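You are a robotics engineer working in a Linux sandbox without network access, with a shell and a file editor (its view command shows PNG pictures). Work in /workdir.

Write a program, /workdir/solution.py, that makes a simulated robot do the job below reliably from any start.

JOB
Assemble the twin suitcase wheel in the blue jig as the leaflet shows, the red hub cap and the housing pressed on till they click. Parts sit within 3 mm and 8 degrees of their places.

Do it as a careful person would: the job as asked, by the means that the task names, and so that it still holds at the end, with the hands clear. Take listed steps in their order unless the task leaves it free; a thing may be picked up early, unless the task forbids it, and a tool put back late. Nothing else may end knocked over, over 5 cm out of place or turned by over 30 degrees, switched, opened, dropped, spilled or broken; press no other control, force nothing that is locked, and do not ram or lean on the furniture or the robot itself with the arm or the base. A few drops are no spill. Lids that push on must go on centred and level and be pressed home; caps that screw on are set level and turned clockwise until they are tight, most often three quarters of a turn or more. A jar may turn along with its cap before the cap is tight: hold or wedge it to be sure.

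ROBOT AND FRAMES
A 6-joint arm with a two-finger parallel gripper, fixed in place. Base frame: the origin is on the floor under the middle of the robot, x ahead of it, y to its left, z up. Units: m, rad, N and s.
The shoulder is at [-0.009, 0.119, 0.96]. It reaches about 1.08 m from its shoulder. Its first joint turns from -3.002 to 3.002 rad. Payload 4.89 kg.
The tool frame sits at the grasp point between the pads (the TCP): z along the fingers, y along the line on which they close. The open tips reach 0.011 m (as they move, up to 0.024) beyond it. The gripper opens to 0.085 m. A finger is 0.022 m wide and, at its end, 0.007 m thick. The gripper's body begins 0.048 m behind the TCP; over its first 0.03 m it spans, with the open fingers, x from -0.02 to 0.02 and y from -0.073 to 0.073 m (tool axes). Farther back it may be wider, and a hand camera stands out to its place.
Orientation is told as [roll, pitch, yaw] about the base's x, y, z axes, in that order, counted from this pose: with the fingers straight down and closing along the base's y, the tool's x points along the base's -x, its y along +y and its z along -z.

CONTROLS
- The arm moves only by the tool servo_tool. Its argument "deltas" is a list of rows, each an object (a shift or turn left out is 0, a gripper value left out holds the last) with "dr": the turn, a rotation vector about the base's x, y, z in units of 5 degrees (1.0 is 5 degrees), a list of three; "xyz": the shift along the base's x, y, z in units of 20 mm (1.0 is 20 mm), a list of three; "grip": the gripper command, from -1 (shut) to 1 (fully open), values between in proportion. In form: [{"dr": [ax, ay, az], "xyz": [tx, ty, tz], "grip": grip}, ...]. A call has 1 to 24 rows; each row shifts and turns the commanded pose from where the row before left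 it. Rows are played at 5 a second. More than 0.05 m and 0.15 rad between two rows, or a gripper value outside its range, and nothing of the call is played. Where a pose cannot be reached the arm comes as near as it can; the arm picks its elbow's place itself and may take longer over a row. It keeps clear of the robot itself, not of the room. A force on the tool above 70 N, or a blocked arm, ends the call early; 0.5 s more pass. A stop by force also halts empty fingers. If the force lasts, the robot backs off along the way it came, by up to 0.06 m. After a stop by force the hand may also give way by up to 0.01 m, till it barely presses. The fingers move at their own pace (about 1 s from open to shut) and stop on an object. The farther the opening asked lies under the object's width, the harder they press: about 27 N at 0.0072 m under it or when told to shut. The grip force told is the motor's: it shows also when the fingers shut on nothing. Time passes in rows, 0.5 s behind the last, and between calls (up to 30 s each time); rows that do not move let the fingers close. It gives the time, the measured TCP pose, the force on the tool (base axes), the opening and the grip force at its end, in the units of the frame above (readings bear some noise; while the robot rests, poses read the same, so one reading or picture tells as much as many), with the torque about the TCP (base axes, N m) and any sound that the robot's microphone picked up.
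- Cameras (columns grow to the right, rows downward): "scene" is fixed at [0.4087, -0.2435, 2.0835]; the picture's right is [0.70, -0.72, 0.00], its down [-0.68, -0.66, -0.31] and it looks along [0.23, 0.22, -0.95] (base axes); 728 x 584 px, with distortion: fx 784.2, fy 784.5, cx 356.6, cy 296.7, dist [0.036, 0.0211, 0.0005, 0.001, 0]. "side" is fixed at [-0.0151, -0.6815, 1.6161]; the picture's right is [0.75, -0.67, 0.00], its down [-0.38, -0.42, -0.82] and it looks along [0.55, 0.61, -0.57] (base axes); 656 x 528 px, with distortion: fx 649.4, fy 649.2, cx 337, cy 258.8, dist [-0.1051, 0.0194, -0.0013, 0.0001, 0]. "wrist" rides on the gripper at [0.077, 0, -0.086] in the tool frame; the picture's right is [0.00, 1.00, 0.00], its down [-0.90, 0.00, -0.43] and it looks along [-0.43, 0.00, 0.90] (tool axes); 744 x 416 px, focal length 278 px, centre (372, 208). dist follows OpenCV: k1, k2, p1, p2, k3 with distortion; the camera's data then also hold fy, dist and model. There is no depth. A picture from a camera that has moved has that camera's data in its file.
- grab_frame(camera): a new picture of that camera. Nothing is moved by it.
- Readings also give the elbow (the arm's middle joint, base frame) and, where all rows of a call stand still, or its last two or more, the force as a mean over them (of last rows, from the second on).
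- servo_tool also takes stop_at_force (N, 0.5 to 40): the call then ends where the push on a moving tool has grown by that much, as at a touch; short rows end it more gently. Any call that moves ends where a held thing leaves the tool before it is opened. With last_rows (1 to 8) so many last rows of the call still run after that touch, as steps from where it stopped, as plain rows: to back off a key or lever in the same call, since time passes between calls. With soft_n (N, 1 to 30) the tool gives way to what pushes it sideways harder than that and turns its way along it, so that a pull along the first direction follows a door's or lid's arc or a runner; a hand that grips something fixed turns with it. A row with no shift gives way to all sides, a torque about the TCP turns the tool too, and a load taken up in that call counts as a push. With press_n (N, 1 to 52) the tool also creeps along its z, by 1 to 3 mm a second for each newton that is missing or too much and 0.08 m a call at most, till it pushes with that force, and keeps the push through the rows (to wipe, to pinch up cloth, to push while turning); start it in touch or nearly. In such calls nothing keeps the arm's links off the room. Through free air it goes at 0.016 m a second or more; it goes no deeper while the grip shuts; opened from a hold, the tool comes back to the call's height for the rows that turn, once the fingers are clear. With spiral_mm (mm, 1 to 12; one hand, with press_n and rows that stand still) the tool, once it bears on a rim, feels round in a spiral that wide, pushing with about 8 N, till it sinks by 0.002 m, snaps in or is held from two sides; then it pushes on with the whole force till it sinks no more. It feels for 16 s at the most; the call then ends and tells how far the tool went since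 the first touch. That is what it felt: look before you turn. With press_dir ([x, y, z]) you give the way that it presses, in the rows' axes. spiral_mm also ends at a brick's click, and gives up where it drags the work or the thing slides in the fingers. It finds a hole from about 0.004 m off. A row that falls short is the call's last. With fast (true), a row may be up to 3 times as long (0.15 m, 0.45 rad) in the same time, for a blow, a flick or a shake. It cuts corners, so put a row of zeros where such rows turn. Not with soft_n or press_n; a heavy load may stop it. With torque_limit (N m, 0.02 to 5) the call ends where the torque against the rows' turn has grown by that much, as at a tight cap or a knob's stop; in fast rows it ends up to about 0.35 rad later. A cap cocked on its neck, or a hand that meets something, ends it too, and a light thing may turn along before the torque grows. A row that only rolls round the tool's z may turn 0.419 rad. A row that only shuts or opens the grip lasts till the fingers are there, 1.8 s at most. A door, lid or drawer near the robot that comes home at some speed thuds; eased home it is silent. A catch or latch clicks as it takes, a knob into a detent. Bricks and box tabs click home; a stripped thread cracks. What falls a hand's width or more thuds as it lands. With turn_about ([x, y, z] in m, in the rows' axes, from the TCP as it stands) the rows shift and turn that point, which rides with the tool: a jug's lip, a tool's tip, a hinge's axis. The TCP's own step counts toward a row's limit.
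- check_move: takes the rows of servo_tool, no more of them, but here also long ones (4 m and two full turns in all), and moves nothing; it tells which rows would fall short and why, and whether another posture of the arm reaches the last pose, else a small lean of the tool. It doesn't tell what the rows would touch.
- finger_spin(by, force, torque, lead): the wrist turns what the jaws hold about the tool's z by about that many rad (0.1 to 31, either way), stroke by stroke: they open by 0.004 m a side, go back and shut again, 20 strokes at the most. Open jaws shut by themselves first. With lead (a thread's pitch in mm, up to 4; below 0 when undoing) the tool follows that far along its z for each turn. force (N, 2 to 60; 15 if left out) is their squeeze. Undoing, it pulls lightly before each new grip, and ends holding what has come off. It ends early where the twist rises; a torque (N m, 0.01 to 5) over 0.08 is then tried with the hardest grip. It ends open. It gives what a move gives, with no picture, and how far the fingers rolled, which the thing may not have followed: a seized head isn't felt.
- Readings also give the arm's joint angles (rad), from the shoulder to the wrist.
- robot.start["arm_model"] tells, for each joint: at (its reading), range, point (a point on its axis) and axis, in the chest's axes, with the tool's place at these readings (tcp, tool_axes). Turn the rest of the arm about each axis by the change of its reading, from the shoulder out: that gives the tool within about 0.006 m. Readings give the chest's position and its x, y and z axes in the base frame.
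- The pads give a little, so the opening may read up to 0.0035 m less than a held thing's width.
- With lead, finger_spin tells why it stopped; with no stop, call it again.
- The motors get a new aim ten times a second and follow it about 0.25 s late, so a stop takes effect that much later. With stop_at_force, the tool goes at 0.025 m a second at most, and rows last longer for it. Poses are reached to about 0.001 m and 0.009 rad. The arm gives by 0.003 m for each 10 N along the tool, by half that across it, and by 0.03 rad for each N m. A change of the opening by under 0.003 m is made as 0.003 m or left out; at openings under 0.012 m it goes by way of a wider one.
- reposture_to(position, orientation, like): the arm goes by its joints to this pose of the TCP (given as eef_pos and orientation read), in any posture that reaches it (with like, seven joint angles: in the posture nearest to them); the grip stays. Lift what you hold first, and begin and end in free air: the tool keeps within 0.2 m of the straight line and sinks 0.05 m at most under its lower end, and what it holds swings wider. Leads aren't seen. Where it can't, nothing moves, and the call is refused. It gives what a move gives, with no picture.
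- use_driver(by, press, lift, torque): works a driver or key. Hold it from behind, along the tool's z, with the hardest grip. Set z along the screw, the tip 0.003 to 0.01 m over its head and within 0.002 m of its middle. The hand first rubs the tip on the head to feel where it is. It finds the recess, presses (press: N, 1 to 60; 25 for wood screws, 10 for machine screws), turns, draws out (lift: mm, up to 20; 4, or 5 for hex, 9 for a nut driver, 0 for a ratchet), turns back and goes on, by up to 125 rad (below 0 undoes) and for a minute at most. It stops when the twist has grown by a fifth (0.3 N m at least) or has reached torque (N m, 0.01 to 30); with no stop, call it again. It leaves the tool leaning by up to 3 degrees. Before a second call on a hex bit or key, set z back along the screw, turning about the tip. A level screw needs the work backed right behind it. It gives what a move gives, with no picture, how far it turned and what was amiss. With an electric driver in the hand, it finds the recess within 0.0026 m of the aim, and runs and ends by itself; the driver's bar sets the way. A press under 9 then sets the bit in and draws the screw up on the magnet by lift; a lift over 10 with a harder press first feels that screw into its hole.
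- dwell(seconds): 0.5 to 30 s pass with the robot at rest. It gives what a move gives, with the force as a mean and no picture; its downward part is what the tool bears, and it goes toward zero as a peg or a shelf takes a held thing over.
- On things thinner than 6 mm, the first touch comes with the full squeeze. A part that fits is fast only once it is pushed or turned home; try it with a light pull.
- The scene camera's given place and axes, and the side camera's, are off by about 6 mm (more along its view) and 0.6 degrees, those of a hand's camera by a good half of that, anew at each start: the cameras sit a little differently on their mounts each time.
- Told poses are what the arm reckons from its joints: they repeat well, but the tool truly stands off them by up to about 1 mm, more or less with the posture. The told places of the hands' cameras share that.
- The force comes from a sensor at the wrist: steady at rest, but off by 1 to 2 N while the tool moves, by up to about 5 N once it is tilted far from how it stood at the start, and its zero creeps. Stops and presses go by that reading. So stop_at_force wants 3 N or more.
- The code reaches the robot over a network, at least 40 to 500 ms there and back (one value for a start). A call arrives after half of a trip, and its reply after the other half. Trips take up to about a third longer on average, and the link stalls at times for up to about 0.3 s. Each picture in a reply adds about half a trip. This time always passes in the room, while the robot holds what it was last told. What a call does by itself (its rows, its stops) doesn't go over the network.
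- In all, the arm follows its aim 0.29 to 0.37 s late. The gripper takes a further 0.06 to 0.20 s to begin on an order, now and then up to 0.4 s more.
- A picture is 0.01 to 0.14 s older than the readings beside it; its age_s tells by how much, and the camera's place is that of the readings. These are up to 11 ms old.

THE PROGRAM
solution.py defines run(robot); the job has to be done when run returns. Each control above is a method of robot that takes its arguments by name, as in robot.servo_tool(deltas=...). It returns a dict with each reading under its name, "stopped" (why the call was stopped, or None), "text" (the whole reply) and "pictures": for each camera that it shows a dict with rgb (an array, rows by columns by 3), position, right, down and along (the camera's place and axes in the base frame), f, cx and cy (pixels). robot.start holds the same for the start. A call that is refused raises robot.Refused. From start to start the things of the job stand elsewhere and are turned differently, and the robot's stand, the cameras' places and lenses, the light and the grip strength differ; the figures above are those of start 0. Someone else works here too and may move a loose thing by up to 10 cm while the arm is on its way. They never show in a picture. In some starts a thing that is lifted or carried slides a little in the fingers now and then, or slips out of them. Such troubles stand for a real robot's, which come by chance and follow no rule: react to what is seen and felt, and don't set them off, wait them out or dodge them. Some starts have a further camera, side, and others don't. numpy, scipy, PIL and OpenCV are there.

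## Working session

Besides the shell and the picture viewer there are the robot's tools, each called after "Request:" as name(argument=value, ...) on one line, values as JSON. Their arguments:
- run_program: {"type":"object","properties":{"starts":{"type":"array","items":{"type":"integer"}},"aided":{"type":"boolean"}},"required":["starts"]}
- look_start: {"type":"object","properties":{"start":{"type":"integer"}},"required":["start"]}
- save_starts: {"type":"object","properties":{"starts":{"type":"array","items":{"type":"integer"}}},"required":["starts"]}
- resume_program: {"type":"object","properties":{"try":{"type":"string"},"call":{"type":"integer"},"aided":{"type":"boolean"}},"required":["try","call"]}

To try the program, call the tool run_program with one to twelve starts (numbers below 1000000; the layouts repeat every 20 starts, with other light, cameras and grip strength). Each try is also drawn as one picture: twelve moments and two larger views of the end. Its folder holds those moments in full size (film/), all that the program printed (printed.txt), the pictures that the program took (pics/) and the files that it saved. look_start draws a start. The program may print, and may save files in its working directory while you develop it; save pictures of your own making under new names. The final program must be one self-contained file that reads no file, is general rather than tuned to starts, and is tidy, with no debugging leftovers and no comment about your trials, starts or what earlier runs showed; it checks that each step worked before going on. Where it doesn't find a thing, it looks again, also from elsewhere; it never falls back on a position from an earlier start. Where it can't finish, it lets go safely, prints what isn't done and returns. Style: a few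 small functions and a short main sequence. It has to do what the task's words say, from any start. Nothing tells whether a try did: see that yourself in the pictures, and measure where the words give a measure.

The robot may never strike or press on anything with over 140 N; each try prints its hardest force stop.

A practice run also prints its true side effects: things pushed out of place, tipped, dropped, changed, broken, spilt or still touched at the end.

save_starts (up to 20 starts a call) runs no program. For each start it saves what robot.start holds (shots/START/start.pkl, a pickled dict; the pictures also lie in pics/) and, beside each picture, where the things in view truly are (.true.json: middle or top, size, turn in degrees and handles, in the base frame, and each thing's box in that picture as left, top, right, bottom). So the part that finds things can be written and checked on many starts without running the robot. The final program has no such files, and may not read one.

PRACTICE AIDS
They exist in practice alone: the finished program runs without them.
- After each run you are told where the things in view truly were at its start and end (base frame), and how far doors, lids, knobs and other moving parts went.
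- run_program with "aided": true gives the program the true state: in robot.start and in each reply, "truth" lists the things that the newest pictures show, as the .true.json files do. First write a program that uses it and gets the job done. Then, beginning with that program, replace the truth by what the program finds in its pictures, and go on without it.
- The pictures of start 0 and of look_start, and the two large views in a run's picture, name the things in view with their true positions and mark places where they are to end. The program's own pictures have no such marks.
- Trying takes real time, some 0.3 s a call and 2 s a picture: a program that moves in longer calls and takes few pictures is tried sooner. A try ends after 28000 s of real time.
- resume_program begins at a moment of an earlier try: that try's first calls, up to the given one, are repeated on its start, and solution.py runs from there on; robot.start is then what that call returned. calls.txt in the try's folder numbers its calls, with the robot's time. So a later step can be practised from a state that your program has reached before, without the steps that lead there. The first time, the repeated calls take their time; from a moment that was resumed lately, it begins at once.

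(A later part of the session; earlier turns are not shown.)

Request:
run_program(starts=[240,241,242,243,244,245,246,247,248,249,250,251])

```text
start 240: the program ran to its end; ended at 592 s after 340 calls; force stops 0; side effects: none; picture: runs/035_start240/film.png
truly, at the start (base frame, m): axle pin middle [0.733, 0.333, 0.766], turned 91.0 degrees; suitcase wheel middle [0.894, 0.175, 0.746], turned 126.0 degrees; suitcase wheel middle [0.609, 0.143, 0.746], turned 150.0 degrees; wheel fork middle [0.826, -0.178, 0.768], turned 0.0 degrees; thrust bearing middle [0.745, -0.172, 0.763], turned 0.0 degrees; hub cap middle [0.895, -0.12, 0.746], turned 17.0 degrees; wheel housing middle [0.68, -0.038, 0.76], turned -3.0 degrees
truly, at the end (base frame, m): axle pin middle [0.77, 0.061, 0.782], turned 2.0 degrees; suitcase wheel middle [0.77, 0.06, 0.769], turned 52.0 degrees; suitcase wheel middle [0.77, 0.061, 0.794], turned 61.0 degrees; wheel fork middle [0.778, 0.034, 0.781], turned 0.0 degrees; thrust bearing middle [0.781, 0.018, 0.781], turned 0.0 degrees; hub cap middle [0.77, 0.061, 0.807], turned -63.0 degrees; wheel housing middle [0.781, -0.003, 0.781], turned 0.0 degrees; fork rest middle [0.785, -0.173, 0.751], turned -90.0 degrees; leaflet middle [1.062, -0.038, 0.873], turned -87.0 degrees
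truly, parts that move: white card box inner wall turns from 90 (shut) to 0 (open) degrees: -0 at the start, -0 to -0 on the way, -0 at the end; white card box wall top turns from 90 (shut) to 0 (open) degrees: -0 at the start, -0 to -0 on the way, -0 at the end; white card box front wall turns from 90 (shut) to 0 (open) degrees: -0 at the start, -0 to -0 on the way, -0 at the end; white card box right front ear turns from 90 (shut) to 0 (open) degrees: -0 at the start, -0 to -0 on the way, -0 at the end; stapler arm turns from 0 (shut) to 9 (open) degrees: -0 at the start, -0 to -0 on the way, -0 at the end
Trying again: the hub cap has moved or was missed
Done: all parts are on, and the hub cap and the housing clicked.

start 241: the program ran to its end; ended at 563 s after 295 calls; force stops 0; side effects: none; picture: runs/035_start241/film.png
truly, at the start (base frame, m): axle pin middle [0.596, 0.167, 0.766], turned 38.0 degrees; suitcase wheel middle [0.719, 0.127, 0.746], turned 6.0 degrees; suitcase wheel middle [0.569, 0.089, 0.746], turned 79.0 degrees; wheel fork middle [0.797, -0.203, 0.768], turned 7.0 degrees; thrust bearing middle [0.715, -0.209, 0.763], turned 7.0 degrees; hub cap middle [0.625, 0.006, 0.746], turned 117.0 degrees; wheel housing middle [0.598, -0.073, 0.76], turned -20.0 degrees
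truly, at the end (base frame, m): axle pin middle [0.72, 0.011, 0.782], turned -51.0 degrees; suitcase wheel middle [0.72, 0.011, 0.769], turned -83.0 degrees; suitcase wheel middle [0.72, 0.01, 0.794], turned -6.0 degrees; wheel fork middle [0.728, -0.016, 0.781], turned 0.0 degrees; thrust bearing middle [0.731, -0.032, 0.781], turned 0.0 degrees; hub cap middle [0.72, 0.011, 0.807], turned 28.0 degrees; wheel housing middle [0.731, -0.053, 0.781], turned 0.0 degrees; fork rest middle [0.755, -0.204, 0.751], turned -83.0 degrees; leaflet middle [1.038, 0.07, 0.873], turned -97.0 degrees
truly, parts that move: white card box inner wall turns from 90 (shut) to 0 (open) degrees: -0 at the start, -0 to -0 on the way, -0 at the end
Done: all parts are on, and the hub cap and the housing clicked.

start 242: the program ran to its end; ended at 4803 s after 1638 calls; force stops 0; side effects: none; picture: runs/035_start242/film.png
truly, at the start (base frame, m): axle pin middle [0.569, 0.015, 0.766], turned 17.0 degrees; suitcase wheel middle [0.883, 0.072, 0.746], turned 0.0 degrees; suitcase wheel middle [0.636, 0.228, 0.746], turned 5.0 degrees; wheel fork middle [0.832, -0.087, 0.768], turned -6.0 degrees; thrust bearing middle [0.752, -0.073, 0.763], turned -6.0 degrees; hub cap middle [0.905, -0.065, 0.746], turned 28.0 degrees; wheel housing middle [0.633, -0.036, 0.76], turned -17.0 degrees; roll of webbing middle [0.64, 0.555, 0.75], turned -90.0 degrees
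truly, at the end (base frame, m): axle pin middle [0.77, 0.11, 0.782], turned -58.0 degrees; suitcase wheel middle [0.77, 0.11, 0.768], turned -70.0 degrees; suitcase wheel middle [0.636, 0.228, 0.746], turned 5.0 degrees; wheel fork middle [0.777, -0.093, 0.768], turned -103.0 degrees; thrust bearing middle [0.752, -0.073, 0.763], turned -6.0 degrees; hub cap middle [0.905, -0.065, 0.746], turned 28.0 degrees; wheel housing middle [0.691, 0.032, 0.76], turned -12.0 degrees; fork rest middle [0.792, -0.078, 0.751], turned -96.0 degrees; leaflet middle [1.056, 0.185, 0.873], turned -85.0 degrees
Trying again: stopped in row 5: the held thing left the tool; the commanded pose is now the measured one
Trying again: stopped in row 5: the held thing left the tool; the commanded pose is now the measured one
Trying again: the fork lies where the fingers cannot take it
Trying again: the fork lies where the fingers cannot take it
Trying again: the fork lies where the fingers cannot take it
Trying again: the fork lies where the fingers cannot take it
Trying again: the fork lies where the fingers cannot take it
Trying again: the fork lies where the fingers cannot take it
Trying again: the fork lies where the fingers cannot take it
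Trying again: the fork lies where the fingers cannot take it
Trying again: the fork lies where the fingers cannot take it
Trying again: the fork lies where the fingers cannot take it
Trying again: the fork lies where the fingers cannot take it
Trying again: the fork lies where the fingers cannot take it
Trying again: the fork lies where the fingers cannot take it
Trying again: the fork lies where the fingers cannot take it
Trying again: the fork lies where the fingers cannot take it
Trying again: the fork lies where the fingers cannot take it
Trying again: the fork lies where the fingers cannot take it
Trying again: the fork lies where the fingers cannot take it
Trying again: the fork lies where the fingers cannot take it
Trying again: the fork lies where the fingers cannot take it
Trying again: the fork lies where the fingers cannot take it
Trying again: the fork lies where the fingers cannot take it
Trying again: the fork lies where the fingers cannot take it
Trying again: the fork lies where the fingers cannot take it
Trying again: the fork lies where the fingers cannot take it
Trying again: the fork lies where the fingers cannot take it
Trying again: the fork lies where the fingers cannot take it
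Not done: the fork lies where the fingers cannot take it. Still to put on: fork, wheel, hub cap, thrust bearing, housing

start 243: the program ran to its end; ended at 746 s after 348 calls; force stops 0; side effects: none; picture: runs/035_start243/film.png
truly, at the start (base frame, m): axle pin middle [0.495, 0.051, 0.766], turned 99.0 degrees; suitcase wheel middle [0.599, 0.246, 0.746], turned 8.0 degrees; suitcase wheel middle [0.8, 0.266, 0.746], turned -143.0 degrees; wheel fork middle [0.799, -0.132, 0.768], turned 14.0 degrees; thrust bearing middle [0.719, -0.147, 0.763], turned 14.0 degrees; hub cap middle [0.819, 0.0, 0.746], turned 30.0 degrees; wheel housing middle [0.573, -0.009, 0.76], turned 12.0 degrees; fork rest middle [0.758, -0.137, 0.751], turned -76.0 degrees; leaflet middle [0.986, 0.027, 0.873], turned -92.0 degrees
truly, at the end (base frame, m): axle pin middle [0.72, 0.061, 0.782], turned 25.0 degrees; suitcase wheel middle [0.72, 0.061, 0.794], turned -79.0 degrees; suitcase wheel middle [0.72, 0.061, 0.769], turned 128.0 degrees; wheel fork middle [0.728, 0.034, 0.781], turned 0.0 degrees; thrust bearing middle [0.731, 0.018, 0.781], turned 0.0 degrees; hub cap middle [0.72, 0.061, 0.807], turned -60.0 degrees; wheel housing middle [0.731, -0.003, 0.781], turned 0.0 degrees; fork rest middle [0.758, -0.137, 0.751], turned -76.0 degrees; leaflet middle [0.986, 0.027, 0.873], turned -92.0 degrees
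truly, parts that move: white card box inner wall turns from 90 (shut) to 0 (open) degrees: -0 at the start, -0 to -0 on the way, -0 at the end; stapler arm turns from 0 (shut) to 9 (open) degrees: -0 at the start, -0 to -0 on the way, -0 at the end; white card box wall top turns from 90 (shut) to 0 (open) degrees: -0 at the start, -0 to -0 on the way, -0 at the end; white card box right front ear turns from 90 (shut) to 0 (open) degrees: -0 at the start, -0 to -0 on the way, -0 at the end
Trying again: stopped in row 4: the held thing left the tool; the commanded pose is now the measured one
Done: all parts are on, and the hub cap and the housing clicked.

start 244: the program ran to its end; ended at 668 s after 396 calls; force stops 0; side effects: none; picture: runs/035_start244/film.png
truly, at the start (base frame, m): axle pin middle [0.612, -0.022, 0.766], turned -154.0 degrees; suitcase wheel middle [0.83, -0.046, 0.746], turned -28.0 degrees; suitcase wheel middle [0.771, 0.193, 0.746], turned -134.0 degrees; wheel fork middle [0.774, -0.174, 0.768], turned 0.0 degrees; thrust bearing middle [0.692, -0.169, 0.763], turned 0.0 degrees; hub cap middle [0.835, 0.036, 0.746], turned 44.0 degrees; wheel housing middle [0.717, -0.264, 0.76], turned -16.0 degrees
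truly, at the end (base frame, m): axle pin middle [0.72, 0.011, 0.782], turned 26.0 degrees; suitcase wheel middle [0.72, 0.011, 0.768], turned -119.0 degrees; suitcase wheel middle [0.72, 0.01, 0.794], turned 150.0 degrees; wheel fork middle [0.728, -0.016, 0.781], turned 0.0 degrees; thrust bearing middle [0.731, -0.032, 0.781], turned 0.0 degrees; hub cap middle [0.72, 0.011, 0.807], turned -32.0 degrees; wheel housing middle [0.731, -0.053, 0.781], turned 0.0 degrees; fork rest middle [0.732, -0.169, 0.751], turned -90.0 degrees; leaflet middle [1.016, -0.066, 0.873], turned -90.0 degrees
truly, parts that move: stapler arm turns from 0 (shut) to 9 (open) degrees: -0 at the start, -0 to -0 on the way, -0 at the end
Trying again: the axle pin would not go on
Done: all parts are on, and the hub cap and the housing clicked.

start 245: the program ran to its end; ended at 1192 s after 623 calls; force stops 0; side effects: none; picture: runs/035_start245/film.png
truly, at the start (base frame, m): axle pin middle [0.691, 0.291, 0.766], turned -128.0 degrees; suitcase wheel middle [0.565, 0.298, 0.746], turned -19.0 degrees; suitcase wheel middle [0.837, 0.225, 0.746], turned 158.0 degrees; wheel fork middle [0.765, -0.037, 0.768], turned 11.0 degrees; thrust bearing middle [0.684, -0.047, 0.763], turned 11.0 degrees; hub cap middle [0.772, 0.052, 0.746], turned 160.0 degrees; wheel housing middle [0.556, 0.098, 0.76], turned 28.0 degrees; fork rest middle [0.724, -0.04, 0.751], turned -79.0 degrees
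truly, at the end (base frame, m): axle pin middle [0.72, 0.16, 0.782], turned 80.0 degrees; suitcase wheel middle [0.565, 0.298, 0.746], turned -19.0 degrees; suitcase wheel middle [0.837, 0.225, 0.746], turned 158.0 degrees; wheel fork middle [0.765, -0.037, 0.768], turned 11.0 degrees; thrust bearing middle [0.684, -0.047, 0.763], turned 11.0 degrees; hub cap middle [0.772, 0.052, 0.746], turned 160.0 degrees; wheel housing middle [0.556, 0.098, 0.76], turned 28.0 degrees; fork rest middle [0.724, -0.04, 0.751], turned -79.0 degrees; leaflet middle [1.034, 0.222, 0.873], turned -82.0 degrees
truly, parts that move: white card box inner wall turns from 90 (shut) to 0 (open) degrees: -0 at the start, -0 to -0 on the way, -0 at the end; stapler arm turns from 0 (shut) to 9 (open) degrees: -0 at the start, -0 to -0 on the way, -0 at the end; white card box wall top turns from 90 (shut) to 0 (open) degrees: -0 at the start, -0 to -0 on the way, -0 at the end; white card box front wall turns from 90 (shut) to 0 (open) degrees: -0 at the start, -0 to -0 on the way, -0 at the end; white card box left front ear turns from 90 (shut) to 0 (open) degrees: -0 at the start, -0 to -0 on the way, -0 at the end; white card box right front ear turns from 90 (shut) to 0 (open) degrees: -0 at the start, -0 to -0 on the way, -0 at the end
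Trying again: the axle pin has slid too far in the fingers
Trying again: the axle pin has moved or was missed
Trying again: the wheel was not found
Not done: the wheel was not found. Still to put on: wheel, fork, wheel, hub cap, thrust bearing, housing

start 246: the program ran to its end; ended at 705 s after 387 calls; force stops 0; side effects: none; picture: runs/035_start246/film.png
truly, at the start (base frame, m): axle pin middle [0.684, 0.187, 0.766], turned 143.0 degrees; suitcase wheel middle [0.512, 0.131, 0.746], turned -83.0 degrees; suitcase wheel middle [0.761, 0.126, 0.746], turned -138.0 degrees; wheel fork middle [0.747, -0.187, 0.768], turned -27.0 degrees; thrust bearing middle [0.677, -0.146, 0.763], turned -27.0 degrees; hub cap middle [0.795, 0.27, 0.746], turned 134.0 degrees; wheel housing middle [0.554, -0.099, 0.76], turned 20.0 degrees
truly, at the end (base frame, m): axle pin middle [0.67, 0.061, 0.782], turned 52.0 degrees; suitcase wheel middle [0.67, 0.061, 0.794], turned -157.0 degrees; suitcase wheel middle [0.67, 0.061, 0.769], turned 132.0 degrees; wheel fork middle [0.678, 0.034, 0.781], turned 0.0 degrees; thrust bearing middle [0.681, 0.019, 0.781], turned 0.0 degrees; hub cap middle [0.67, 0.061, 0.807], turned 44.0 degrees; wheel housing middle [0.681, -0.002, 0.781], turned 0.0 degrees; fork rest middle [0.713, -0.164, 0.751], turned -117.0 degrees; leaflet middle [0.975, 0.097, 0.873], turned -100.0 degrees
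truly, parts that move: stapler arm turns from 0 (shut) to 9 (open) degrees: -0 at the start, -0 to -0 on the way, -0 at the end; white card box inner wall turns from 90 (shut) to 0 (open) degrees: -0 at the start, -0 to -0 on the way, -0 at the end; white card box wall top turns from 90 (shut) to 0 (open) degrees: -0 at the start, -0 to -0 on the way, -0 at the end; white card box right front ear turns from 90 (shut) to 0 (open) degrees: -0 at the start, -0 to -0 on the way, -0 at the end
Trying again: the wheel has moved or was missed
Trying again: stopped in row 1: the held thing left the tool; the commanded pose is now the measured one
Done: all parts are on, and the hub cap and the housing clicked.

start 247: the program ran to its end; ended at 527 s after 304 calls; force stops 0; side effects: none; picture: runs/035_start247/film.png
truly, at the start (base frame, m): axle pin middle [0.795, 0.031, 0.766], turned 110.0 degrees; suitcase wheel middle [0.751, 0.246, 0.746], turned -58.0 degrees; suitcase wheel middle [0.494, 0.107, 0.746], turned -10.0 degrees; wheel fork middle [0.735, -0.089, 0.768], turned -1.0 degrees; thrust bearing middle [0.654, -0.082, 0.763], turned -1.0 degrees; hub cap middle [0.6, -0.212, 0.746], turned 16.0 degrees; wheel housing middle [0.539, -0.117, 0.76], turned 2.0 degrees; roll of webbing middle [0.54, 0.555, 0.75], turned -90.0 degrees; packet of rings middle [0.665, 0.55, 0.75], turned 4.0 degrees
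truly, at the end (base frame, m): axle pin middle [0.67, 0.111, 0.782], turned 19.0 degrees; suitcase wheel middle [0.67, 0.11, 0.794], turned -147.0 degrees; suitcase wheel middle [0.67, 0.11, 0.769], turned -56.0 degrees; wheel fork middle [0.678, 0.084, 0.781], turned 0.0 degrees; thrust bearing middle [0.681, 0.068, 0.781], turned 0.0 degrees; hub cap middle [0.67, 0.111, 0.807], turned -75.0 degrees; wheel housing middle [0.681, 0.047, 0.781], turned 0.0 degrees; fork rest middle [0.694, -0.083, 0.751], turned -91.0 degrees; leaflet middle [0.967, 0.201, 0.873], turned -95.0 degrees
truly, parts that move: stapler arm turns from 0 (shut) to 9 (open) degrees: -0 at the start, -0 to -0 on the way, -0 at the end
Done: all parts are on, and the hub cap and the housing clicked.

start 248: the program ran to its end; ended at 528 s after 307 calls; force stops 0; side effects: none; picture: runs/035_start248/film.png
truly, at the start (base frame, m): axle pin middle [0.799, -0.059, 0.766], turned 102.0 degrees; suitcase wheel middle [0.667, 0.097, 0.746], turned 117.0 degrees; suitcase wheel middle [0.714, -0.14, 0.746], turned 142.0 degrees; wheel fork middle [0.784, -0.286, 0.768], turned -15.0 degrees; thrust bearing middle [0.706, -0.26, 0.763], turned -15.0 degrees; hub cap middle [0.488, -0.187, 0.746], turned -166.0 degrees; wheel housing middle [0.569, -0.107, 0.76], turned 28.0 degrees
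truly, at the end (base frame, m): axle pin middle [0.67, -0.04, 0.782], turned 11.0 degrees; suitcase wheel middle [0.67, -0.039, 0.769], turned 26.0 degrees; suitcase wheel middle [0.67, -0.04, 0.794], turned 67.0 degrees; wheel fork middle [0.678, -0.066, 0.781], turned 0.0 degrees; thrust bearing middle [0.681, -0.082, 0.781], turned 0.0 degrees; hub cap middle [0.67, -0.04, 0.807], turned 148.0 degrees; wheel housing middle [0.681, -0.103, 0.781], turned 0.0 degrees; fork rest middle [0.745, -0.271, 0.751], turned -105.0 degrees; leaflet middle [0.952, -0.001, 0.873], turned -91.0 degrees
truly, parts that move: stapler arm turns from 0 (shut) to 9 (open) degrees: -0 at the start, -0 to -0 on the way, -0 at the end
Done: all parts are on, and the hub cap and the housing clicked.

start 249: the program ran to its end; ended at 565 s after 296 calls; force stops 0; side effects: none; picture: runs/035_start249/film.png
truly, at the start (base frame, m): axle pin middle [0.541, 0.076, 0.766], turned 102.0 degrees; suitcase wheel middle [0.68, 0.184, 0.746], turned -57.0 degrees; suitcase wheel middle [0.522, 0.136, 0.746], turned 93.0 degrees; wheel fork middle [0.771, -0.173, 0.768], turned -17.0 degrees; thrust bearing middle [0.695, -0.144, 0.763], turned -17.0 degrees; hub cap middle [0.589, 0.022, 0.746], turned 105.0 degrees; wheel housing middle [0.542, -0.103, 0.76], turned -32.0 degrees; roll of webbing middle [0.54, 0.505, 0.75], turned -90.0 degrees
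truly, at the end (base frame, m): axle pin middle [0.67, 0.06, 0.782], turned 27.0 degrees; suitcase wheel middle [0.67, 0.06, 0.794], turned -145.0 degrees; suitcase wheel middle [0.67, 0.06, 0.768], turned 3.0 degrees; wheel fork middle [0.678, 0.034, 0.781], turned 0.0 degrees; thrust bearing middle [0.681, 0.018, 0.781], turned 0.0 degrees; hub cap middle [0.67, 0.06, 0.807], turned 15.0 degrees; wheel housing middle [0.681, -0.003, 0.781], turned 0.0 degrees; fork rest middle [0.733, -0.156, 0.751], turned -107.0 degrees; leaflet middle [0.993, 0.051, 0.873], turned -88.0 degrees
Done: all parts are on, and the hub cap and the housing clicked.

start 250: the program ran to its end; ended at 552 s after 295 calls; force stops 0; side effects: none; picture: runs/035_start250/film.png
truly, at the start (base frame, m): axle pin middle [0.732, 0.082, 0.766], turned 47.0 degrees; suitcase wheel middle [0.871, -0.04, 0.746], turned 157.0 degrees; suitcase wheel middle [0.824, 0.075, 0.746], turned 79.0 degrees; wheel fork middle [0.865, -0.277, 0.768], turned -13.0 degrees; thrust bearing middle [0.787, -0.253, 0.763], turned -13.0 degrees; hub cap middle [0.694, -0.146, 0.746], turned -121.0 degrees; wheel housing middle [0.661, -0.232, 0.76], turned 20.0 degrees
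truly, at the end (base frame, m): axle pin middle [0.77, -0.039, 0.782], turned -44.0 degrees; suitcase wheel middle [0.77, -0.039, 0.794], turned 67.0 degrees; suitcase wheel middle [0.77, -0.039, 0.768], turned -11.0 degrees; wheel fork middle [0.778, -0.066, 0.781], turned 0.0 degrees; thrust bearing middle [0.781, -0.082, 0.781], turned 0.0 degrees; hub cap middle [0.77, -0.039, 0.807], turned 168.0 degrees; wheel housing middle [0.781, -0.103, 0.781], turned 0.0 degrees; fork rest middle [0.826, -0.262, 0.751], turned -103.0 degrees; leaflet middle [1.075, -0.126, 0.873], turned -90.0 degrees
truly, parts that move: stapler arm turns from 0 (shut) to 9 (open) degrees: -0 at the start, -0 to -0 on the way, -0 at the end
Done: all parts are on, and the hub cap and the housing clicked.

start 251: the program ran to its end; ended at 573 s after 301 calls; force stops 0; side effects: none; picture: runs/035_start251/film.png
truly, at the start (base frame, m): axle pin middle [0.841, 0.014, 0.766], turned 133.0 degrees; suitcase wheel middle [0.616, -0.137, 0.746], turned 173.0 degrees; suitcase wheel middle [0.616, 0.071, 0.746], turned 37.0 degrees; wheel fork middle [0.818, -0.22, 0.768], turned -21.0 degrees; thrust bearing middle [0.744, -0.187, 0.763], turned -21.0 degrees; hub cap middle [0.559, -0.27, 0.746], turned -126.0 degrees; wheel housing middle [0.527, -0.103, 0.76], turned -1.0 degrees; roll of webbing middle [0.59, 0.455, 0.75], turned -90.0 degrees
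truly, at the end (base frame, m): axle pin middle [0.72, 0.011, 0.782], turned 57.0 degrees; suitcase wheel middle [0.72, 0.011, 0.769], turned 83.0 degrees; suitcase wheel middle [0.72, 0.011, 0.794], turned -53.0 degrees; wheel fork middle [0.728, -0.016, 0.781], turned 0.0 degrees; thrust bearing middle [0.731, -0.031, 0.781], turned 0.0 degrees; hub cap middle [0.72, 0.011, 0.807], turned 159.0 degrees; wheel housing middle [0.731, -0.052, 0.781], turned 0.0 degrees; fork rest middle [0.781, -0.201, 0.751], turned -111.0 degrees; leaflet middle [1.044, -0.041, 0.873], turned -95.0 degrees
Done: all parts are on, and the hub cap and the housing clicked.
```

View /workdir/runs/035_start245/film.png

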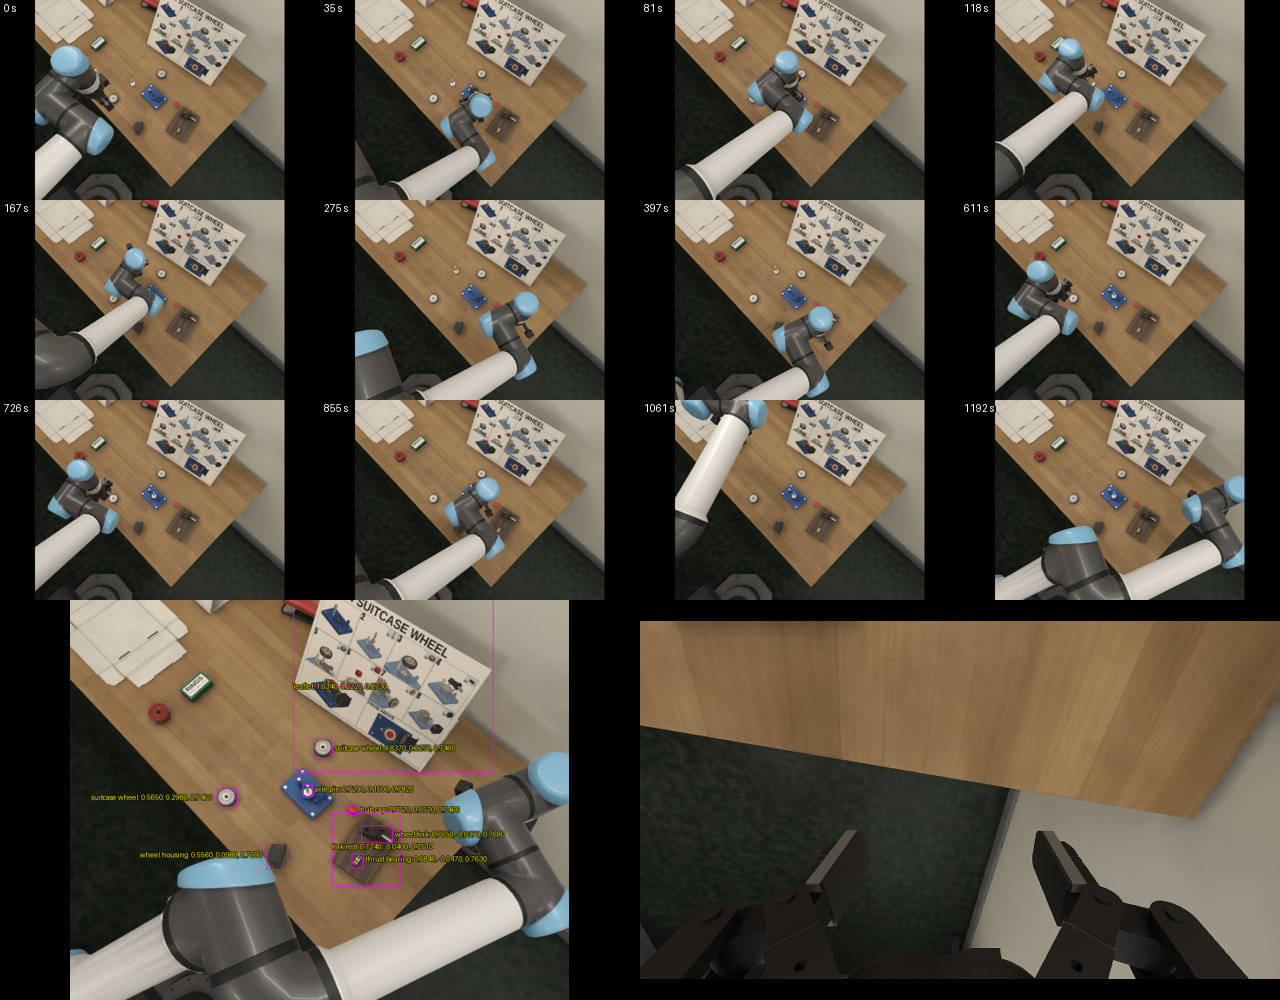

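View /workdir/runs/035_start242/film.png

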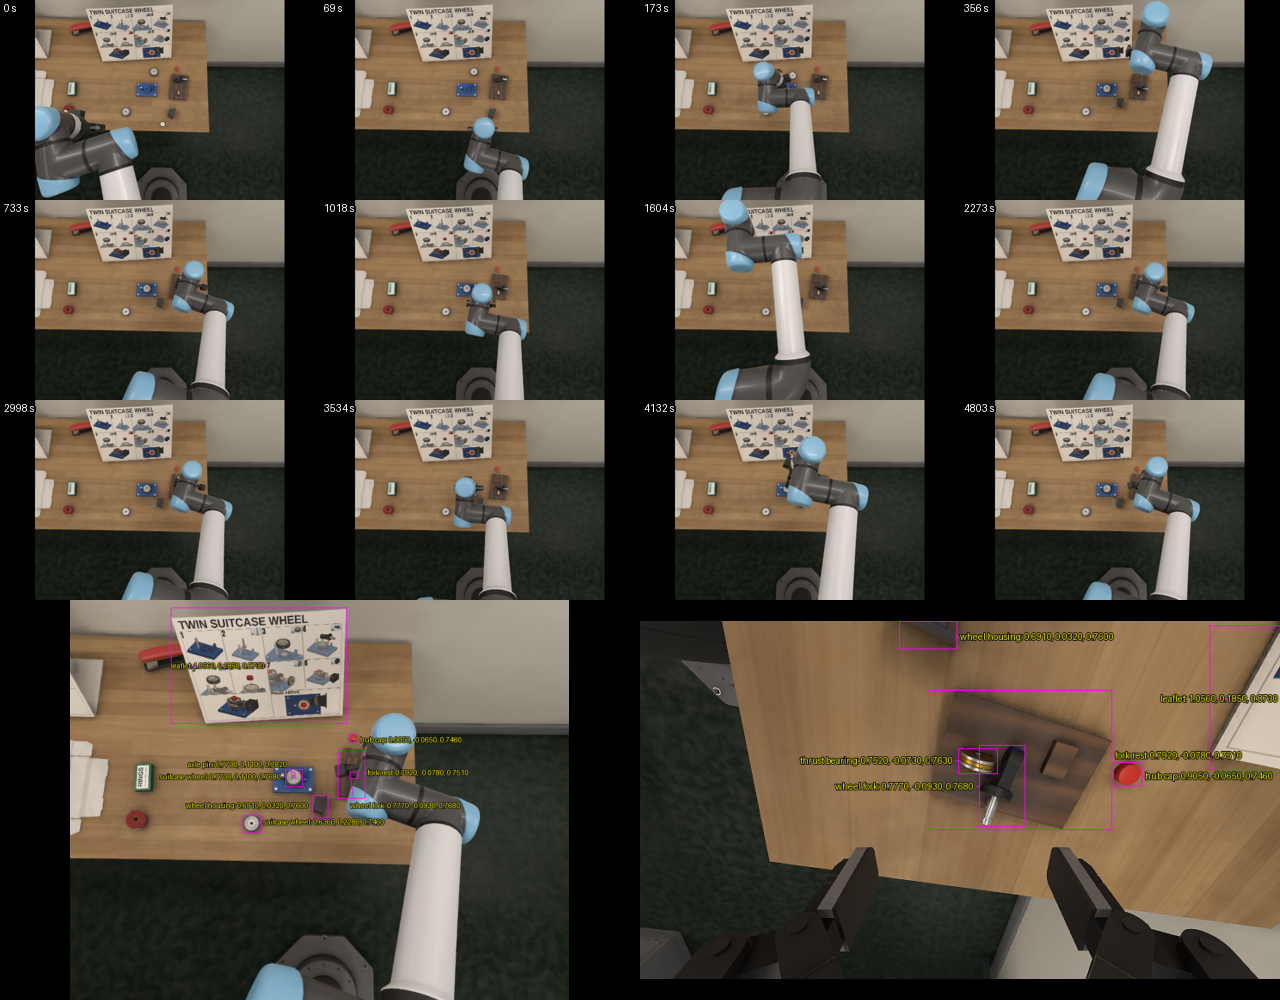

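```bash
cd /workdir && ls runs/035_start245 && ls runs/035_start245/pics | wc -l && ls runs/035_start245/pics | head -20 && head -c 1500 runs/035_start245/calls.txt && ls dev && cat dev/debug.py
```

```text
calls.txt
film
film.png
pics
printed.txt
solution.py
374
000_scene.json
000_scene.png
000_side.json
000_side.png
000_wrist.json
000_wrist.png
004_wrist.json
004_wrist.png
008_wrist.json
008_wrist.png
012_wrist.json
012_wrist.png
016_wrist.json
016_wrist.png
020_wrist.json
020_wrist.png
025_wrist.json
025_wrist.png
031_wrist.json
031_wrist.png
1 1.2 s servo_tool
2 2.5 s servo_tool
3 3.6 s dwell
4 3.7 s grab_frame
5 7.3 s servo_tool
6 8.3 s dwell
7 8.4 s grab_frame
8 12.6 s servo_tool
9 13.7 s dwell
10 13.8 s grab_frame
11 17.1 s servo_tool
12 18.2 s dwell
13 18.3 s grab_frame
14 22.2 s servo_tool
15 23.3 s dwell
16 23.4 s grab_frame
17 26.9 s servo_tool
18 28.0 s servo_tool
19 29.1 s dwell
20 29.2 s grab_frame
21 30.4 s servo_tool
22 32.6 s servo_tool
23 33.7 s servo_tool
24 34.8 s dwell
25 34.9 s grab_frame
26 36.1 s servo_tool
27 38.5 s servo_tool
28 39.6 s servo_tool
29 40.7 s dwell
30 40.8 s grab_frame
31 42.0 s servo_tool
32 44.4 s servo_tool
33 45.5 s servo_tool
34 46.6 s dwell
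35 46.6 s grab_frame
36 47.9 s servo_tool
37 50.0 s servo_tool
38 51.2 s servo_tool
39 52.2 s dwell
40 52.3 s grab_frame
41 54.2 s servo_tool
42 57.5 s servo_tool
43 60.7 s servo_tool
44 61.7 s dwell
45 61.8 s grab_frame
46 65.0 s servo_tool
47 66.1 s dwell
48 66.2 s grab_frame
49 70.5 s servo_tool
50 71.5 s dwell
51 71.6 s grab_frame
52 75.0 s servo_tool
53 76.1 s dwell
54 76.2 s grab_frame
55 80.2 s servo_tool
56 81.3 s dwell
57 81.3 s grab_frame
58 84.9 s servo_tool
59 86.0 s servo_tool
60 87.1 s dwell
61 87.2 s grab_frame
62 88.4 s servo_tool
63 90.5 s servo_tool
64 91.7 s servo_tool
65 92.8 s dwell
66 92.8 s grab_frame
67 94.1 s servo_tool
68 96.4 s servo_tool
69 97.6 s servo_tool
70 98.7 s dwell
71 98.7 s grab_frame
72 100.0 s servo_tool
73 102.3 s servo_tool
74 103.5 s servo_tool
75 104.5 s dwell
76 104.6 s grab_frame
77 105.8 saskew.pkl
base.py
build.sh
cal0.py
cal14.npy
cal14b.npy
cal4.npy
colstat.py
crops.py
debug.py
edge.py
exp_chk.py
exp_drop.py
exp_full.py
exp_pin.py
exp_press.py
exp_rec.py
exp_slide.py
log.sh
m_bear.py
m_fing.py
m_jig.py
m_jig2.py
m_jig3.py
m_parts.py
ov.py
proto.py
rec.sh
robot.py
robot_v2.py
robot_v3.py
robot_v4.py
robot_v5.py
robot_v6.py
sheet.py
show.py
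sum.sh
t_190.py
t_askew.py
t_bad.py
t_cap.py
t_conf.py
t_drops.py
t_find.py
t_fore.py
t_hand.py
t_meas.py
t_pin.py
t_pin2.py
t_pinr.py
t_plan.py
t_rank.py
t_re.py
t_seat.py
t_six.py
t_slides.py
t_tips.py
vision.py
vision_v2.py
vision_v3.py
vision_v4.py
vision_v6.py


# ======== debug wrapper
import pickle, sys, time
np.set_printoptions(precision=1, suppress=True, linewidth=200)
import builtins
def print(*a, **k):
    with open('log.txt', 'a') as f: builtins.print(*a, file=f)
    if str(a[0]).startswith(('Not done', 'Trying')): builtins.print(*[str(x)[:110] for x in a])
_n = [0]; _truth = [None]; _calls = [0]
_SKIP = ('time_s','eef_pos','orientation','ft_force','ft_torque','gripper_width','grasp_force','joint angles','elbow','chest position','chest axes',"joints allow a turn about the tool's z of")
_ask = Arm.ask
def _who():
    f = sys._getframe(2)
    while f.f_code.co_name in ('servo', 'move', 'grip', 'settle', 'rise', 'travel', 'picture', '_dask', '_short'): f = f.f_back
    return f.f_code.co_name
def _dask(self, control, **a):
    r = _ask(self, control, **a); _calls[0] += 1
    if control == 'grab_frame':
        _truth[0] = r.get('truth'); return r
    if control == 'check_move':
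        print('  chk', r['text'][:60]); return r
    self.reading = r
    extra = [l.replace('the force on the tool changed by as much as was asked', 'FS').split('; the commanded')[0][:150] for l in r['text'].split('\n') if l.split(':')[0] not in _SKIP and not l.startswith('mean force')]
    if control != 'dwell' or extra:
        opts = {k: v for k, v in a.items() if k not in ('deltas', 'press_dir')}
        if 'deltas' in a and 'grip' in a['deltas'][0]: opts['grip'] = round((a['deltas'][0]['grip'] + 1) * 42.5)
        print(f"  {'mv' if not (opts or extra) else 'do'} #{_calls[0]} {_who()} {opts or ''} t={r['time_s']} p={self.tool[:3,3]} a={angles_of(self.tool)} F={r['ft_force']} w={self.width:.1f}", extra or '')
    return r
Arm.ask = _dask
_View = View.__init__
def _dview(self, picture, tool, width, table, mount, blockers=()):
    _View(self, picture, tool, width, table, mount, blockers); _n[0] += 1; self.n = _n[0]; self.truth = _truth[0]
    picture = dict(picture, rgb=cv2.imencode('.png', picture['rgb'])[1])
    pickle.dump((picture, tool, width, table, mount, [(_name(s), T) for s, T in blockers], _truth[0]), open(f'v{self.n:03d}.pkl', 'wb'))
View.__init__ = _dview
def _name(shape): return [t.name for t in (JIG, PIN, WHEEL, FORK, CAP, BEARING, HOUSING) if t.shape is shape][0]
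_TN = {'wheel': 'suitcase wheel', 'fork': 'wheel fork', 'housing': 'wheel housing'}
_C = {'axle pin': (0, 0, 26), 'hub cap': (0, 0, 5.5), 'fork': (8, -26.5, 0), 'housing': (0, -15.5, 0)}
def _desc(name, T, v):
    c = apply(T, _C.get(name, (0, 0, 0)))
    tr = sorted([t for t in v.truth or [] if t['name'] == _TN.get(name, name)], key=lambda t: norm(np.array(t['centre']) * 1000 - c))
    return f"c={c} ypr={angles_of(T @ DOWN).round()} " + (f"err={c - np.array(tr[0]['centre']) * 1000} tilt={tr[0]['tilt']}" if tr else '')
_fit = fit
_fits = []; _qs = {}; _slid = []
def _keep(*row): _fits.append(row); pickle.dump(_fits, open('fits.pkl', 'wb'))
def fit(views, shape, guess, frame, freedom, *a, **k):
    f = _fit(views, shape, guess, frame, freedom, *a, **k); name = _name(shape); v = views[-1]; who = sys._getframe(1).f_code.co_name
    if who == 'fits_near':
        _qs[tuple(f.pose[:2, 3].round(6))] = f.quality; return f
    if who == '<genexpr>':
        _slid.append(f); return f
    d = inv(frame) @ f.pose @ inv(guess) @ frame
    print(f"FIT {who} v{v.n} {name} q={f.quality:.2f} moved={d[:3,3]}{turn_of(d)} {_desc(name, f.pose, v)}")
    _keep(who, v.n, name, f.pose, f.quality)
    return f
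_measure = measure
def measure(bench, views, thing, near):
    t0 = time.time(); _qs.clear(); T = _measure(bench, views, thing, near); v = views[-1]
    if T is None: print(f'MEAS v{v.n} {thing.name} none near {near} best q={max(_qs.values(), default=0):.2f}')
    else:
        q = _qs.get(tuple(T[:2, 3].round(6)), 0.6)
        print(f'MEAS v{v.n} {thing.name} q={q:.2f} {_desc(thing.name, T, v)} low={lowest(T, thing.shape.corners) - bench.z:.1f} {time.time() - t0:.0f}s')
        for v in views: _keep('measure', v.n, thing.name, T, q)
    return T
_plan = plan_grasp
def plan_grasp(bench, thing, T, views):
    t0 = time.time(); g = _plan(bench, thing, T, views); d = way_down(g)
    print('PLAN', angles_of(g.tool).round(), 'w', g.width, 'cost %.2f' % grasp_cost(bench, g, views), 'final' if g.final else f'down {d[0]:.2f} {angles_of(d[1]).round()} off {g.cost:.2f}', f'{time.time() - t0:.0f}s')
    return g
_release = release
def release(bench):
    who = sys._getframe(1)
    if who.f_code.co_name == 'put_on':
        L = who.f_locals; print('short %.1f' % ((L['seat'] - bench.arm.tool @ L['held'])[:3, 3] @ L['way']))
    _release(bench)
_in_hand = in_hand
def in_hand(bench):
    _slid.clear(); old = bench.load.held
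    try: return _in_hand(bench)
    finally:
        if _slid:
            f = max(_slid, key=lambda f: f.quality)
            if np.allclose(inv(bench.arm.tool) @ f.pose, bench.load.held): print(f'SLID q={f.quality:.2f}', (bench.load.held - old)[:3, 3], turn_of(bench.load.held @ inv(old)))
```

```bash
cd /workdir && cat runs/035_start245/pics/004_wrist.json; echo; cat dev/base.py; cat dev/t_meas.py | head -50; cat dev/ov.py | head -40; ls runs/035_start245/pics | grep png | tr '\n' ' '
```

```text
{"position": [0.5111, 0.1796, 1.1156], "right": [-0.0005, 1.0, 0.0018], "down": [0.9029, -0.0004, 0.4298], "along": [0.4298, 0.0019, -0.9029], "f": 278.0, "cx": 372.0, "cy": 208.0, "age_s": 0.017}
import numpy as np, cv2, pickle, os
from scipy.spatial.transform import Rotation as Rot
R0 = np.diag([-1.0, 1.0, -1.0])
def rot_of(r): return Rot.from_euler('xyz', r['orientation']).as_matrix() @ R0
def ori(yaw=0, pitch=0, roll=0):
    return Rot.from_euler('xyz', np.radians([roll, pitch, yaw])).as_matrix() @ R0
class Arm:
    def __init__(s, robot):
        s.robot = robot; s.r = robot.start; s.n = 0
    @property
    def p(s): return np.array(s.r['eef_pos'])
    @property
    def R(s): return rot_of(s.r)
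    def go(s, p, R=None, grip=None, step=0.04, **kw):
        R = s.R if R is None else R
        d = np.array(p) - s.p; w = Rot.from_matrix(R @ s.R.T).as_rotvec()
        n = int(max(1, np.ceil(np.linalg.norm(d) / step), np.ceil(np.linalg.norm(w) / 0.14)))
        row = {'xyz': list(d / n / 0.02), 'dr': list(w / n / np.radians(5))}
        if grip is not None: row['grip'] = grip
        while n > 0:
            k = min(n, 24); n -= k
            s.r = s.robot.servo_tool(deltas=[row] * k, **kw)
            if s.r['stopped']: print('stopped', s.r['stopped']); break
        return s.r
    def shot(s, name, cam='wrist'):
        r = s.robot.grab_frame(camera=cam)
        pic = r['pictures'][cam]
        pic = dict(pic); pic['eef'] = s.p; pic['R'] = s.R
        pickle.dump(pic, open(f'{name}.pkl', 'wb'))
        return r
CAM = np.array([0.077, 0, -0.086]); ALONG = np.array([-0.43, 0, 0.903])
def project(pic, P):
    P = np.atleast_2d(P) - pic['position']
    x, y, z = P @ pic['right'], P @ pic['down'], P @ pic['along']
    x, y = x / z, y / z
    if 'dist' in pic:
        k1, k2, p1, p2, k3 = pic['dist']; r2 = x * x + y * y
        s = 1 + r2 * (k1 + r2 * (k2 + r2 * k3))
        x, y = x * s + 2 * p1 * x * y + p2 * (r2 + 2 * x * x), y * s + p1 * (r2 + 2 * y * y) + 2 * p2 * x * y
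    return np.c_[pic['cx'] + pic['f'] * x, pic['cy'] + pic.get('fy', pic['f']) * y]
def rays(pic, uv):
    uv = np.atleast_2d(np.array(uv, float))
    K = np.array([[pic['f'], 0, pic['cx']], [0, pic.get('fy', pic['f']), pic['cy']], [0, 0, 1]])
    n = cv2.undistortPoints(uv[:, None], K, np.array(pic.get('dist', np.zeros(5)), float))[:, 0]
    return n[:, :1] * pic['right'] + n[:, 1:] * pic['down'] + pic['along']
def on_plane(pic, uv, z):
    d = rays(pic, uv)
    return pic['position'] + d * ((z - pic['position'][2]) / d[:, 2])[:, None]
"""measure() on the close views of the drop experiment"""
import sys,time; sys.path.insert(0,'dev')
from ov import *
np.set_printoptions(precision=1,suppress=True,linewidth=200)
TN={'wheel fork':FORK,'thrust bearing':BEARING,'wheel housing':HOUSING,'hub cap':CAP}
C={'hub cap': (0, 0, 5.5), 'fork': (8, -26.5, 0), 'housing': (0, -15.5, 0)}
rows={}
for run in sorted(glob.glob('runs/013_*')):
    jig,out=pickle.load(open(run+'/drops.pkl','rb'))
    for nm,t,ov,a,b in out:
        th=TN[nm]; c=np.array(t['centre'])*1000; vs=[load(run,a),load(run,b)]; t0=time.time()
        for v in vs: v.blockers=v.blockers[:2]
        res=[]
        for rest,trust,f in fits_near(vs,th,jig[2,3],c):
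            col=np.mean([v.shows(rest.colour,apply(f.pose,rest.spots)) for v in vs])
            res.append((trust*f.evidence*col**.5,f.quality,col,trust,[r is rest for r in th.rests].index(True),f.pose))
        res.sort(key=lambda r:-r[0]); T=res[0][-1]; up=T[2,:3]
        other=[r for r in res if r[-1][2,:3]@up<0.9][:1]
        print(run[-2:],th.name,t['tilt'],f'{time.time()-t0:.1f}s','ev %.0f q %.2f col %.2f tr %.2f r%d'%res[0][:5],'up',up.round(2).tolist(),'low',(lowest(T,th.shape.corners)-jig[2,3]).round(1),'err',apply(T,C.get(th.name,(0,0,0)))-c,*['| ev %.0f q %.2f col %.2f tr %.2f r%d'%o[:5] for o in other])
        rows.setdefault(nm,[]).append(crop(vs[0],[(th.shape,T)],vs[0].project([c])[0],55,55,2))
w=max(map(len,rows.values()))
cv2.imwrite('view/a.png',np.vstack([np.hstack(r+[0*r[0]]*(w-len(r))) for r in rows.values()]))
"""ov.py RUN n[,n..] [half_w half_h scale cx cy] : crops with the fits drawn on a copy below"""
import sys, pickle, cv2, numpy as np, glob
sys.path.insert(0,'/workdir/dev')
from vision import *
import vision
TH={t.name:t for t in vars(vision).values() if isinstance(t,Thing)}
def load(run,n):
    pic,tool,w,table,mount,bl,truth=pickle.load(open(f'{run}/v{n:03d}.pkl','rb'))
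    if pic['rgb'].ndim<3: pic['rgb']=cv2.imdecode(pic['rgb'],1)
    v=View(pic,tool,w,table,mount,[(TH[k].shape,T) for k,T in bl]); v.truth=truth; v.width=w; v.n=n; return v
def crop(v,items,c,hw,hh,sc):
    im=cv2.resize(np.ascontiguousarray(v.rgb[...,::-1]),None,fx=sc,fy=sc,interpolation=cv2.INTER_CUBIC)
    for k,(sh,T) in enumerate(items):
        for u,w in (v.edges(sh,T)[1]+0.5)*sc-0.5: cv2.circle(im,(int(round(u)),int(round(w))),0 if sc<4 else 1,[(0,255,0),(255,0,255),(0,255,255)][k%3],-1)
    im=np.pad(im,((hh*sc,)*2,(hw*sc,)*2,(0,0))); u,w=int(np.clip(c[0],0,743)*sc),int(np.clip(c[1],0,415)*sc)
    return im[w:w+2*hh*sc,u:u+2*hw*sc][::-1,::-1].copy()
if __name__=='__main__':
    cols=[]; hw,hh,sc=map(int,sys.argv[2:5]) if len(sys.argv)>2 else (70,60,3)
    for spec in sys.argv[1].split(','):
        r,n=spec.split(':'); n=int(n); run=sorted(glob.glob(f'/workdir/runs/*{r}'))[-1]; v=load(run,n)
        fits=[(TH[k].shape,T) for _,m,k,T,q in pickle.load(open(run+'/fits.pkl','rb')) if m==n]
        c=v.project(apply(fits[0][1],[fits[0][0].points.mean(0)]))[0] if fits else v.centre
        a=crop(v,[],c,hw,hh,sc); cv2.putText(a,spec,(3,14),0,0.5,(0,255,255),1)
        cols.append(np.vstack([a,crop(v,fits,c,hw,hh,sc)]) if fits or len(sys.argv)<6 else a)
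    cv2.imwrite('/workdir/view/a.png',np.hstack(cols))
000_scene.png 000_side.png 000_wrist.png 004_wrist.png 008_wrist.png 012_wrist.png 016_wrist.png 020_wrist.png 025_wrist.png 031_wrist.png 037_wrist.png 043_wrist.png 049_wrist.png 055_wrist.png 059_wrist.png 063_wrist.png 067_wrist.png 071_wrist.png 076_wrist.png 082_wrist.png 088_wrist.png 094_wrist.png 100_wrist.png 105_wrist.png 108_wrist.png 112_wrist.png 118_wrist.png 128_wrist.png 131_wrist.png 147_wrist.png 150_wrist.png 154_wrist.png 158_wrist.png 162_wrist.png 165_wrist.png 168_wrist.png 172_wrist.png 175_wrist.png 178_wrist.png 183_wrist.png 186_wrist.png 190_wrist.png 193_wrist.png 196_wrist.png 200_wrist.png 203_wrist.png 207_wrist.png 210_wrist.png 213_wrist.png 217_wrist.png 220_wrist.png 223_wrist.png 227_wrist.png 230_wrist.png 233_wrist.png 238_wrist.png 241_wrist.png 244_wrist.png 247_wrist.png 251_wrist.png 254_wrist.png 257_wrist.png 260_wrist.png 264_wrist.png 267_wrist.png 270_wrist.png 273_wrist.png 277_wrist.png 280_wrist.png 283_wrist.png 287_wrist.png 290_wrist.png 293_wrist.png 299_wrist.png 306_wrist.png 309_wrist.png 312_wrist.png 317_wrist.png 320_wrist.png 323_wrist.png 326_wrist.png 329_wrist.png 332_wrist.png 336_wrist.png 347_wrist.png 351_wrist.png 362_wrist.png 365_wrist.png 368_wrist.png 372_wrist.png 375_wrist.png 378_wrist.png 381_wrist.png 386_wrist.png 389_wrist.png 392_wrist.png 395_wrist.png 398_wrist.png 401_wrist.png 405_wrist.png 408_wrist.png 411_wrist.png 414_wrist.png 418_wrist.png 421_wrist.png 424_wrist.png 427_wrist.png 430_wrist.png 433_wrist.png 438_wrist.png 441_wrist.png 444_wrist.png 447_wrist.png 450_wrist.png 453_wrist.png 456_wrist.png 459_wrist.png 463_wrist.png 466_wrist.png 469_wrist.png 472_wrist.png 476_wrist.png 479_wrist.png 482_wrist.png 485_wrist.png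 488_wrist.png 491_wrist.png 494_wrist.png 498_wrist.png 501_wrist.png 504_wrist.png 507_wrist.png 510_wrist.png 514_wrist.png 516_wrist.png 519_wrist.png 523_wrist.png 527_wrist.png 530_wrist.png 533_wrist.png 536_wrist.png 539_wrist.png 542_wrist.png 545_wrist.png 549_wrist.png 552_wrist.png 555_wrist.png 559_wrist.png 562_wrist.png 565_wrist.png 568_wrist.png 571_wrist.png 575_wrist.png 578_wrist.png 581_wrist.png 584_wrist.png 587_wrist.png 590_wrist.png 593_wrist.png 597_wrist.png 600_wrist.png 603_wrist.png 606_wrist.png 610_wrist.png 613_wrist.png 616_wrist.png 619_wrist.png 623_wrist.png 626_wrist.png 629_wrist.png 632_wrist.png 635_wrist.png 638_wrist.png 641_wrist.png 644_wrist.png 648_wrist.png 651_wrist.png 654_wrist.png 657_wrist.png 660_wrist.png 663_wrist.png 666_wrist.png 669_wrist.png 672_wrist.png 675_wrist.png 679_wrist.png 682_wrist.png 
```

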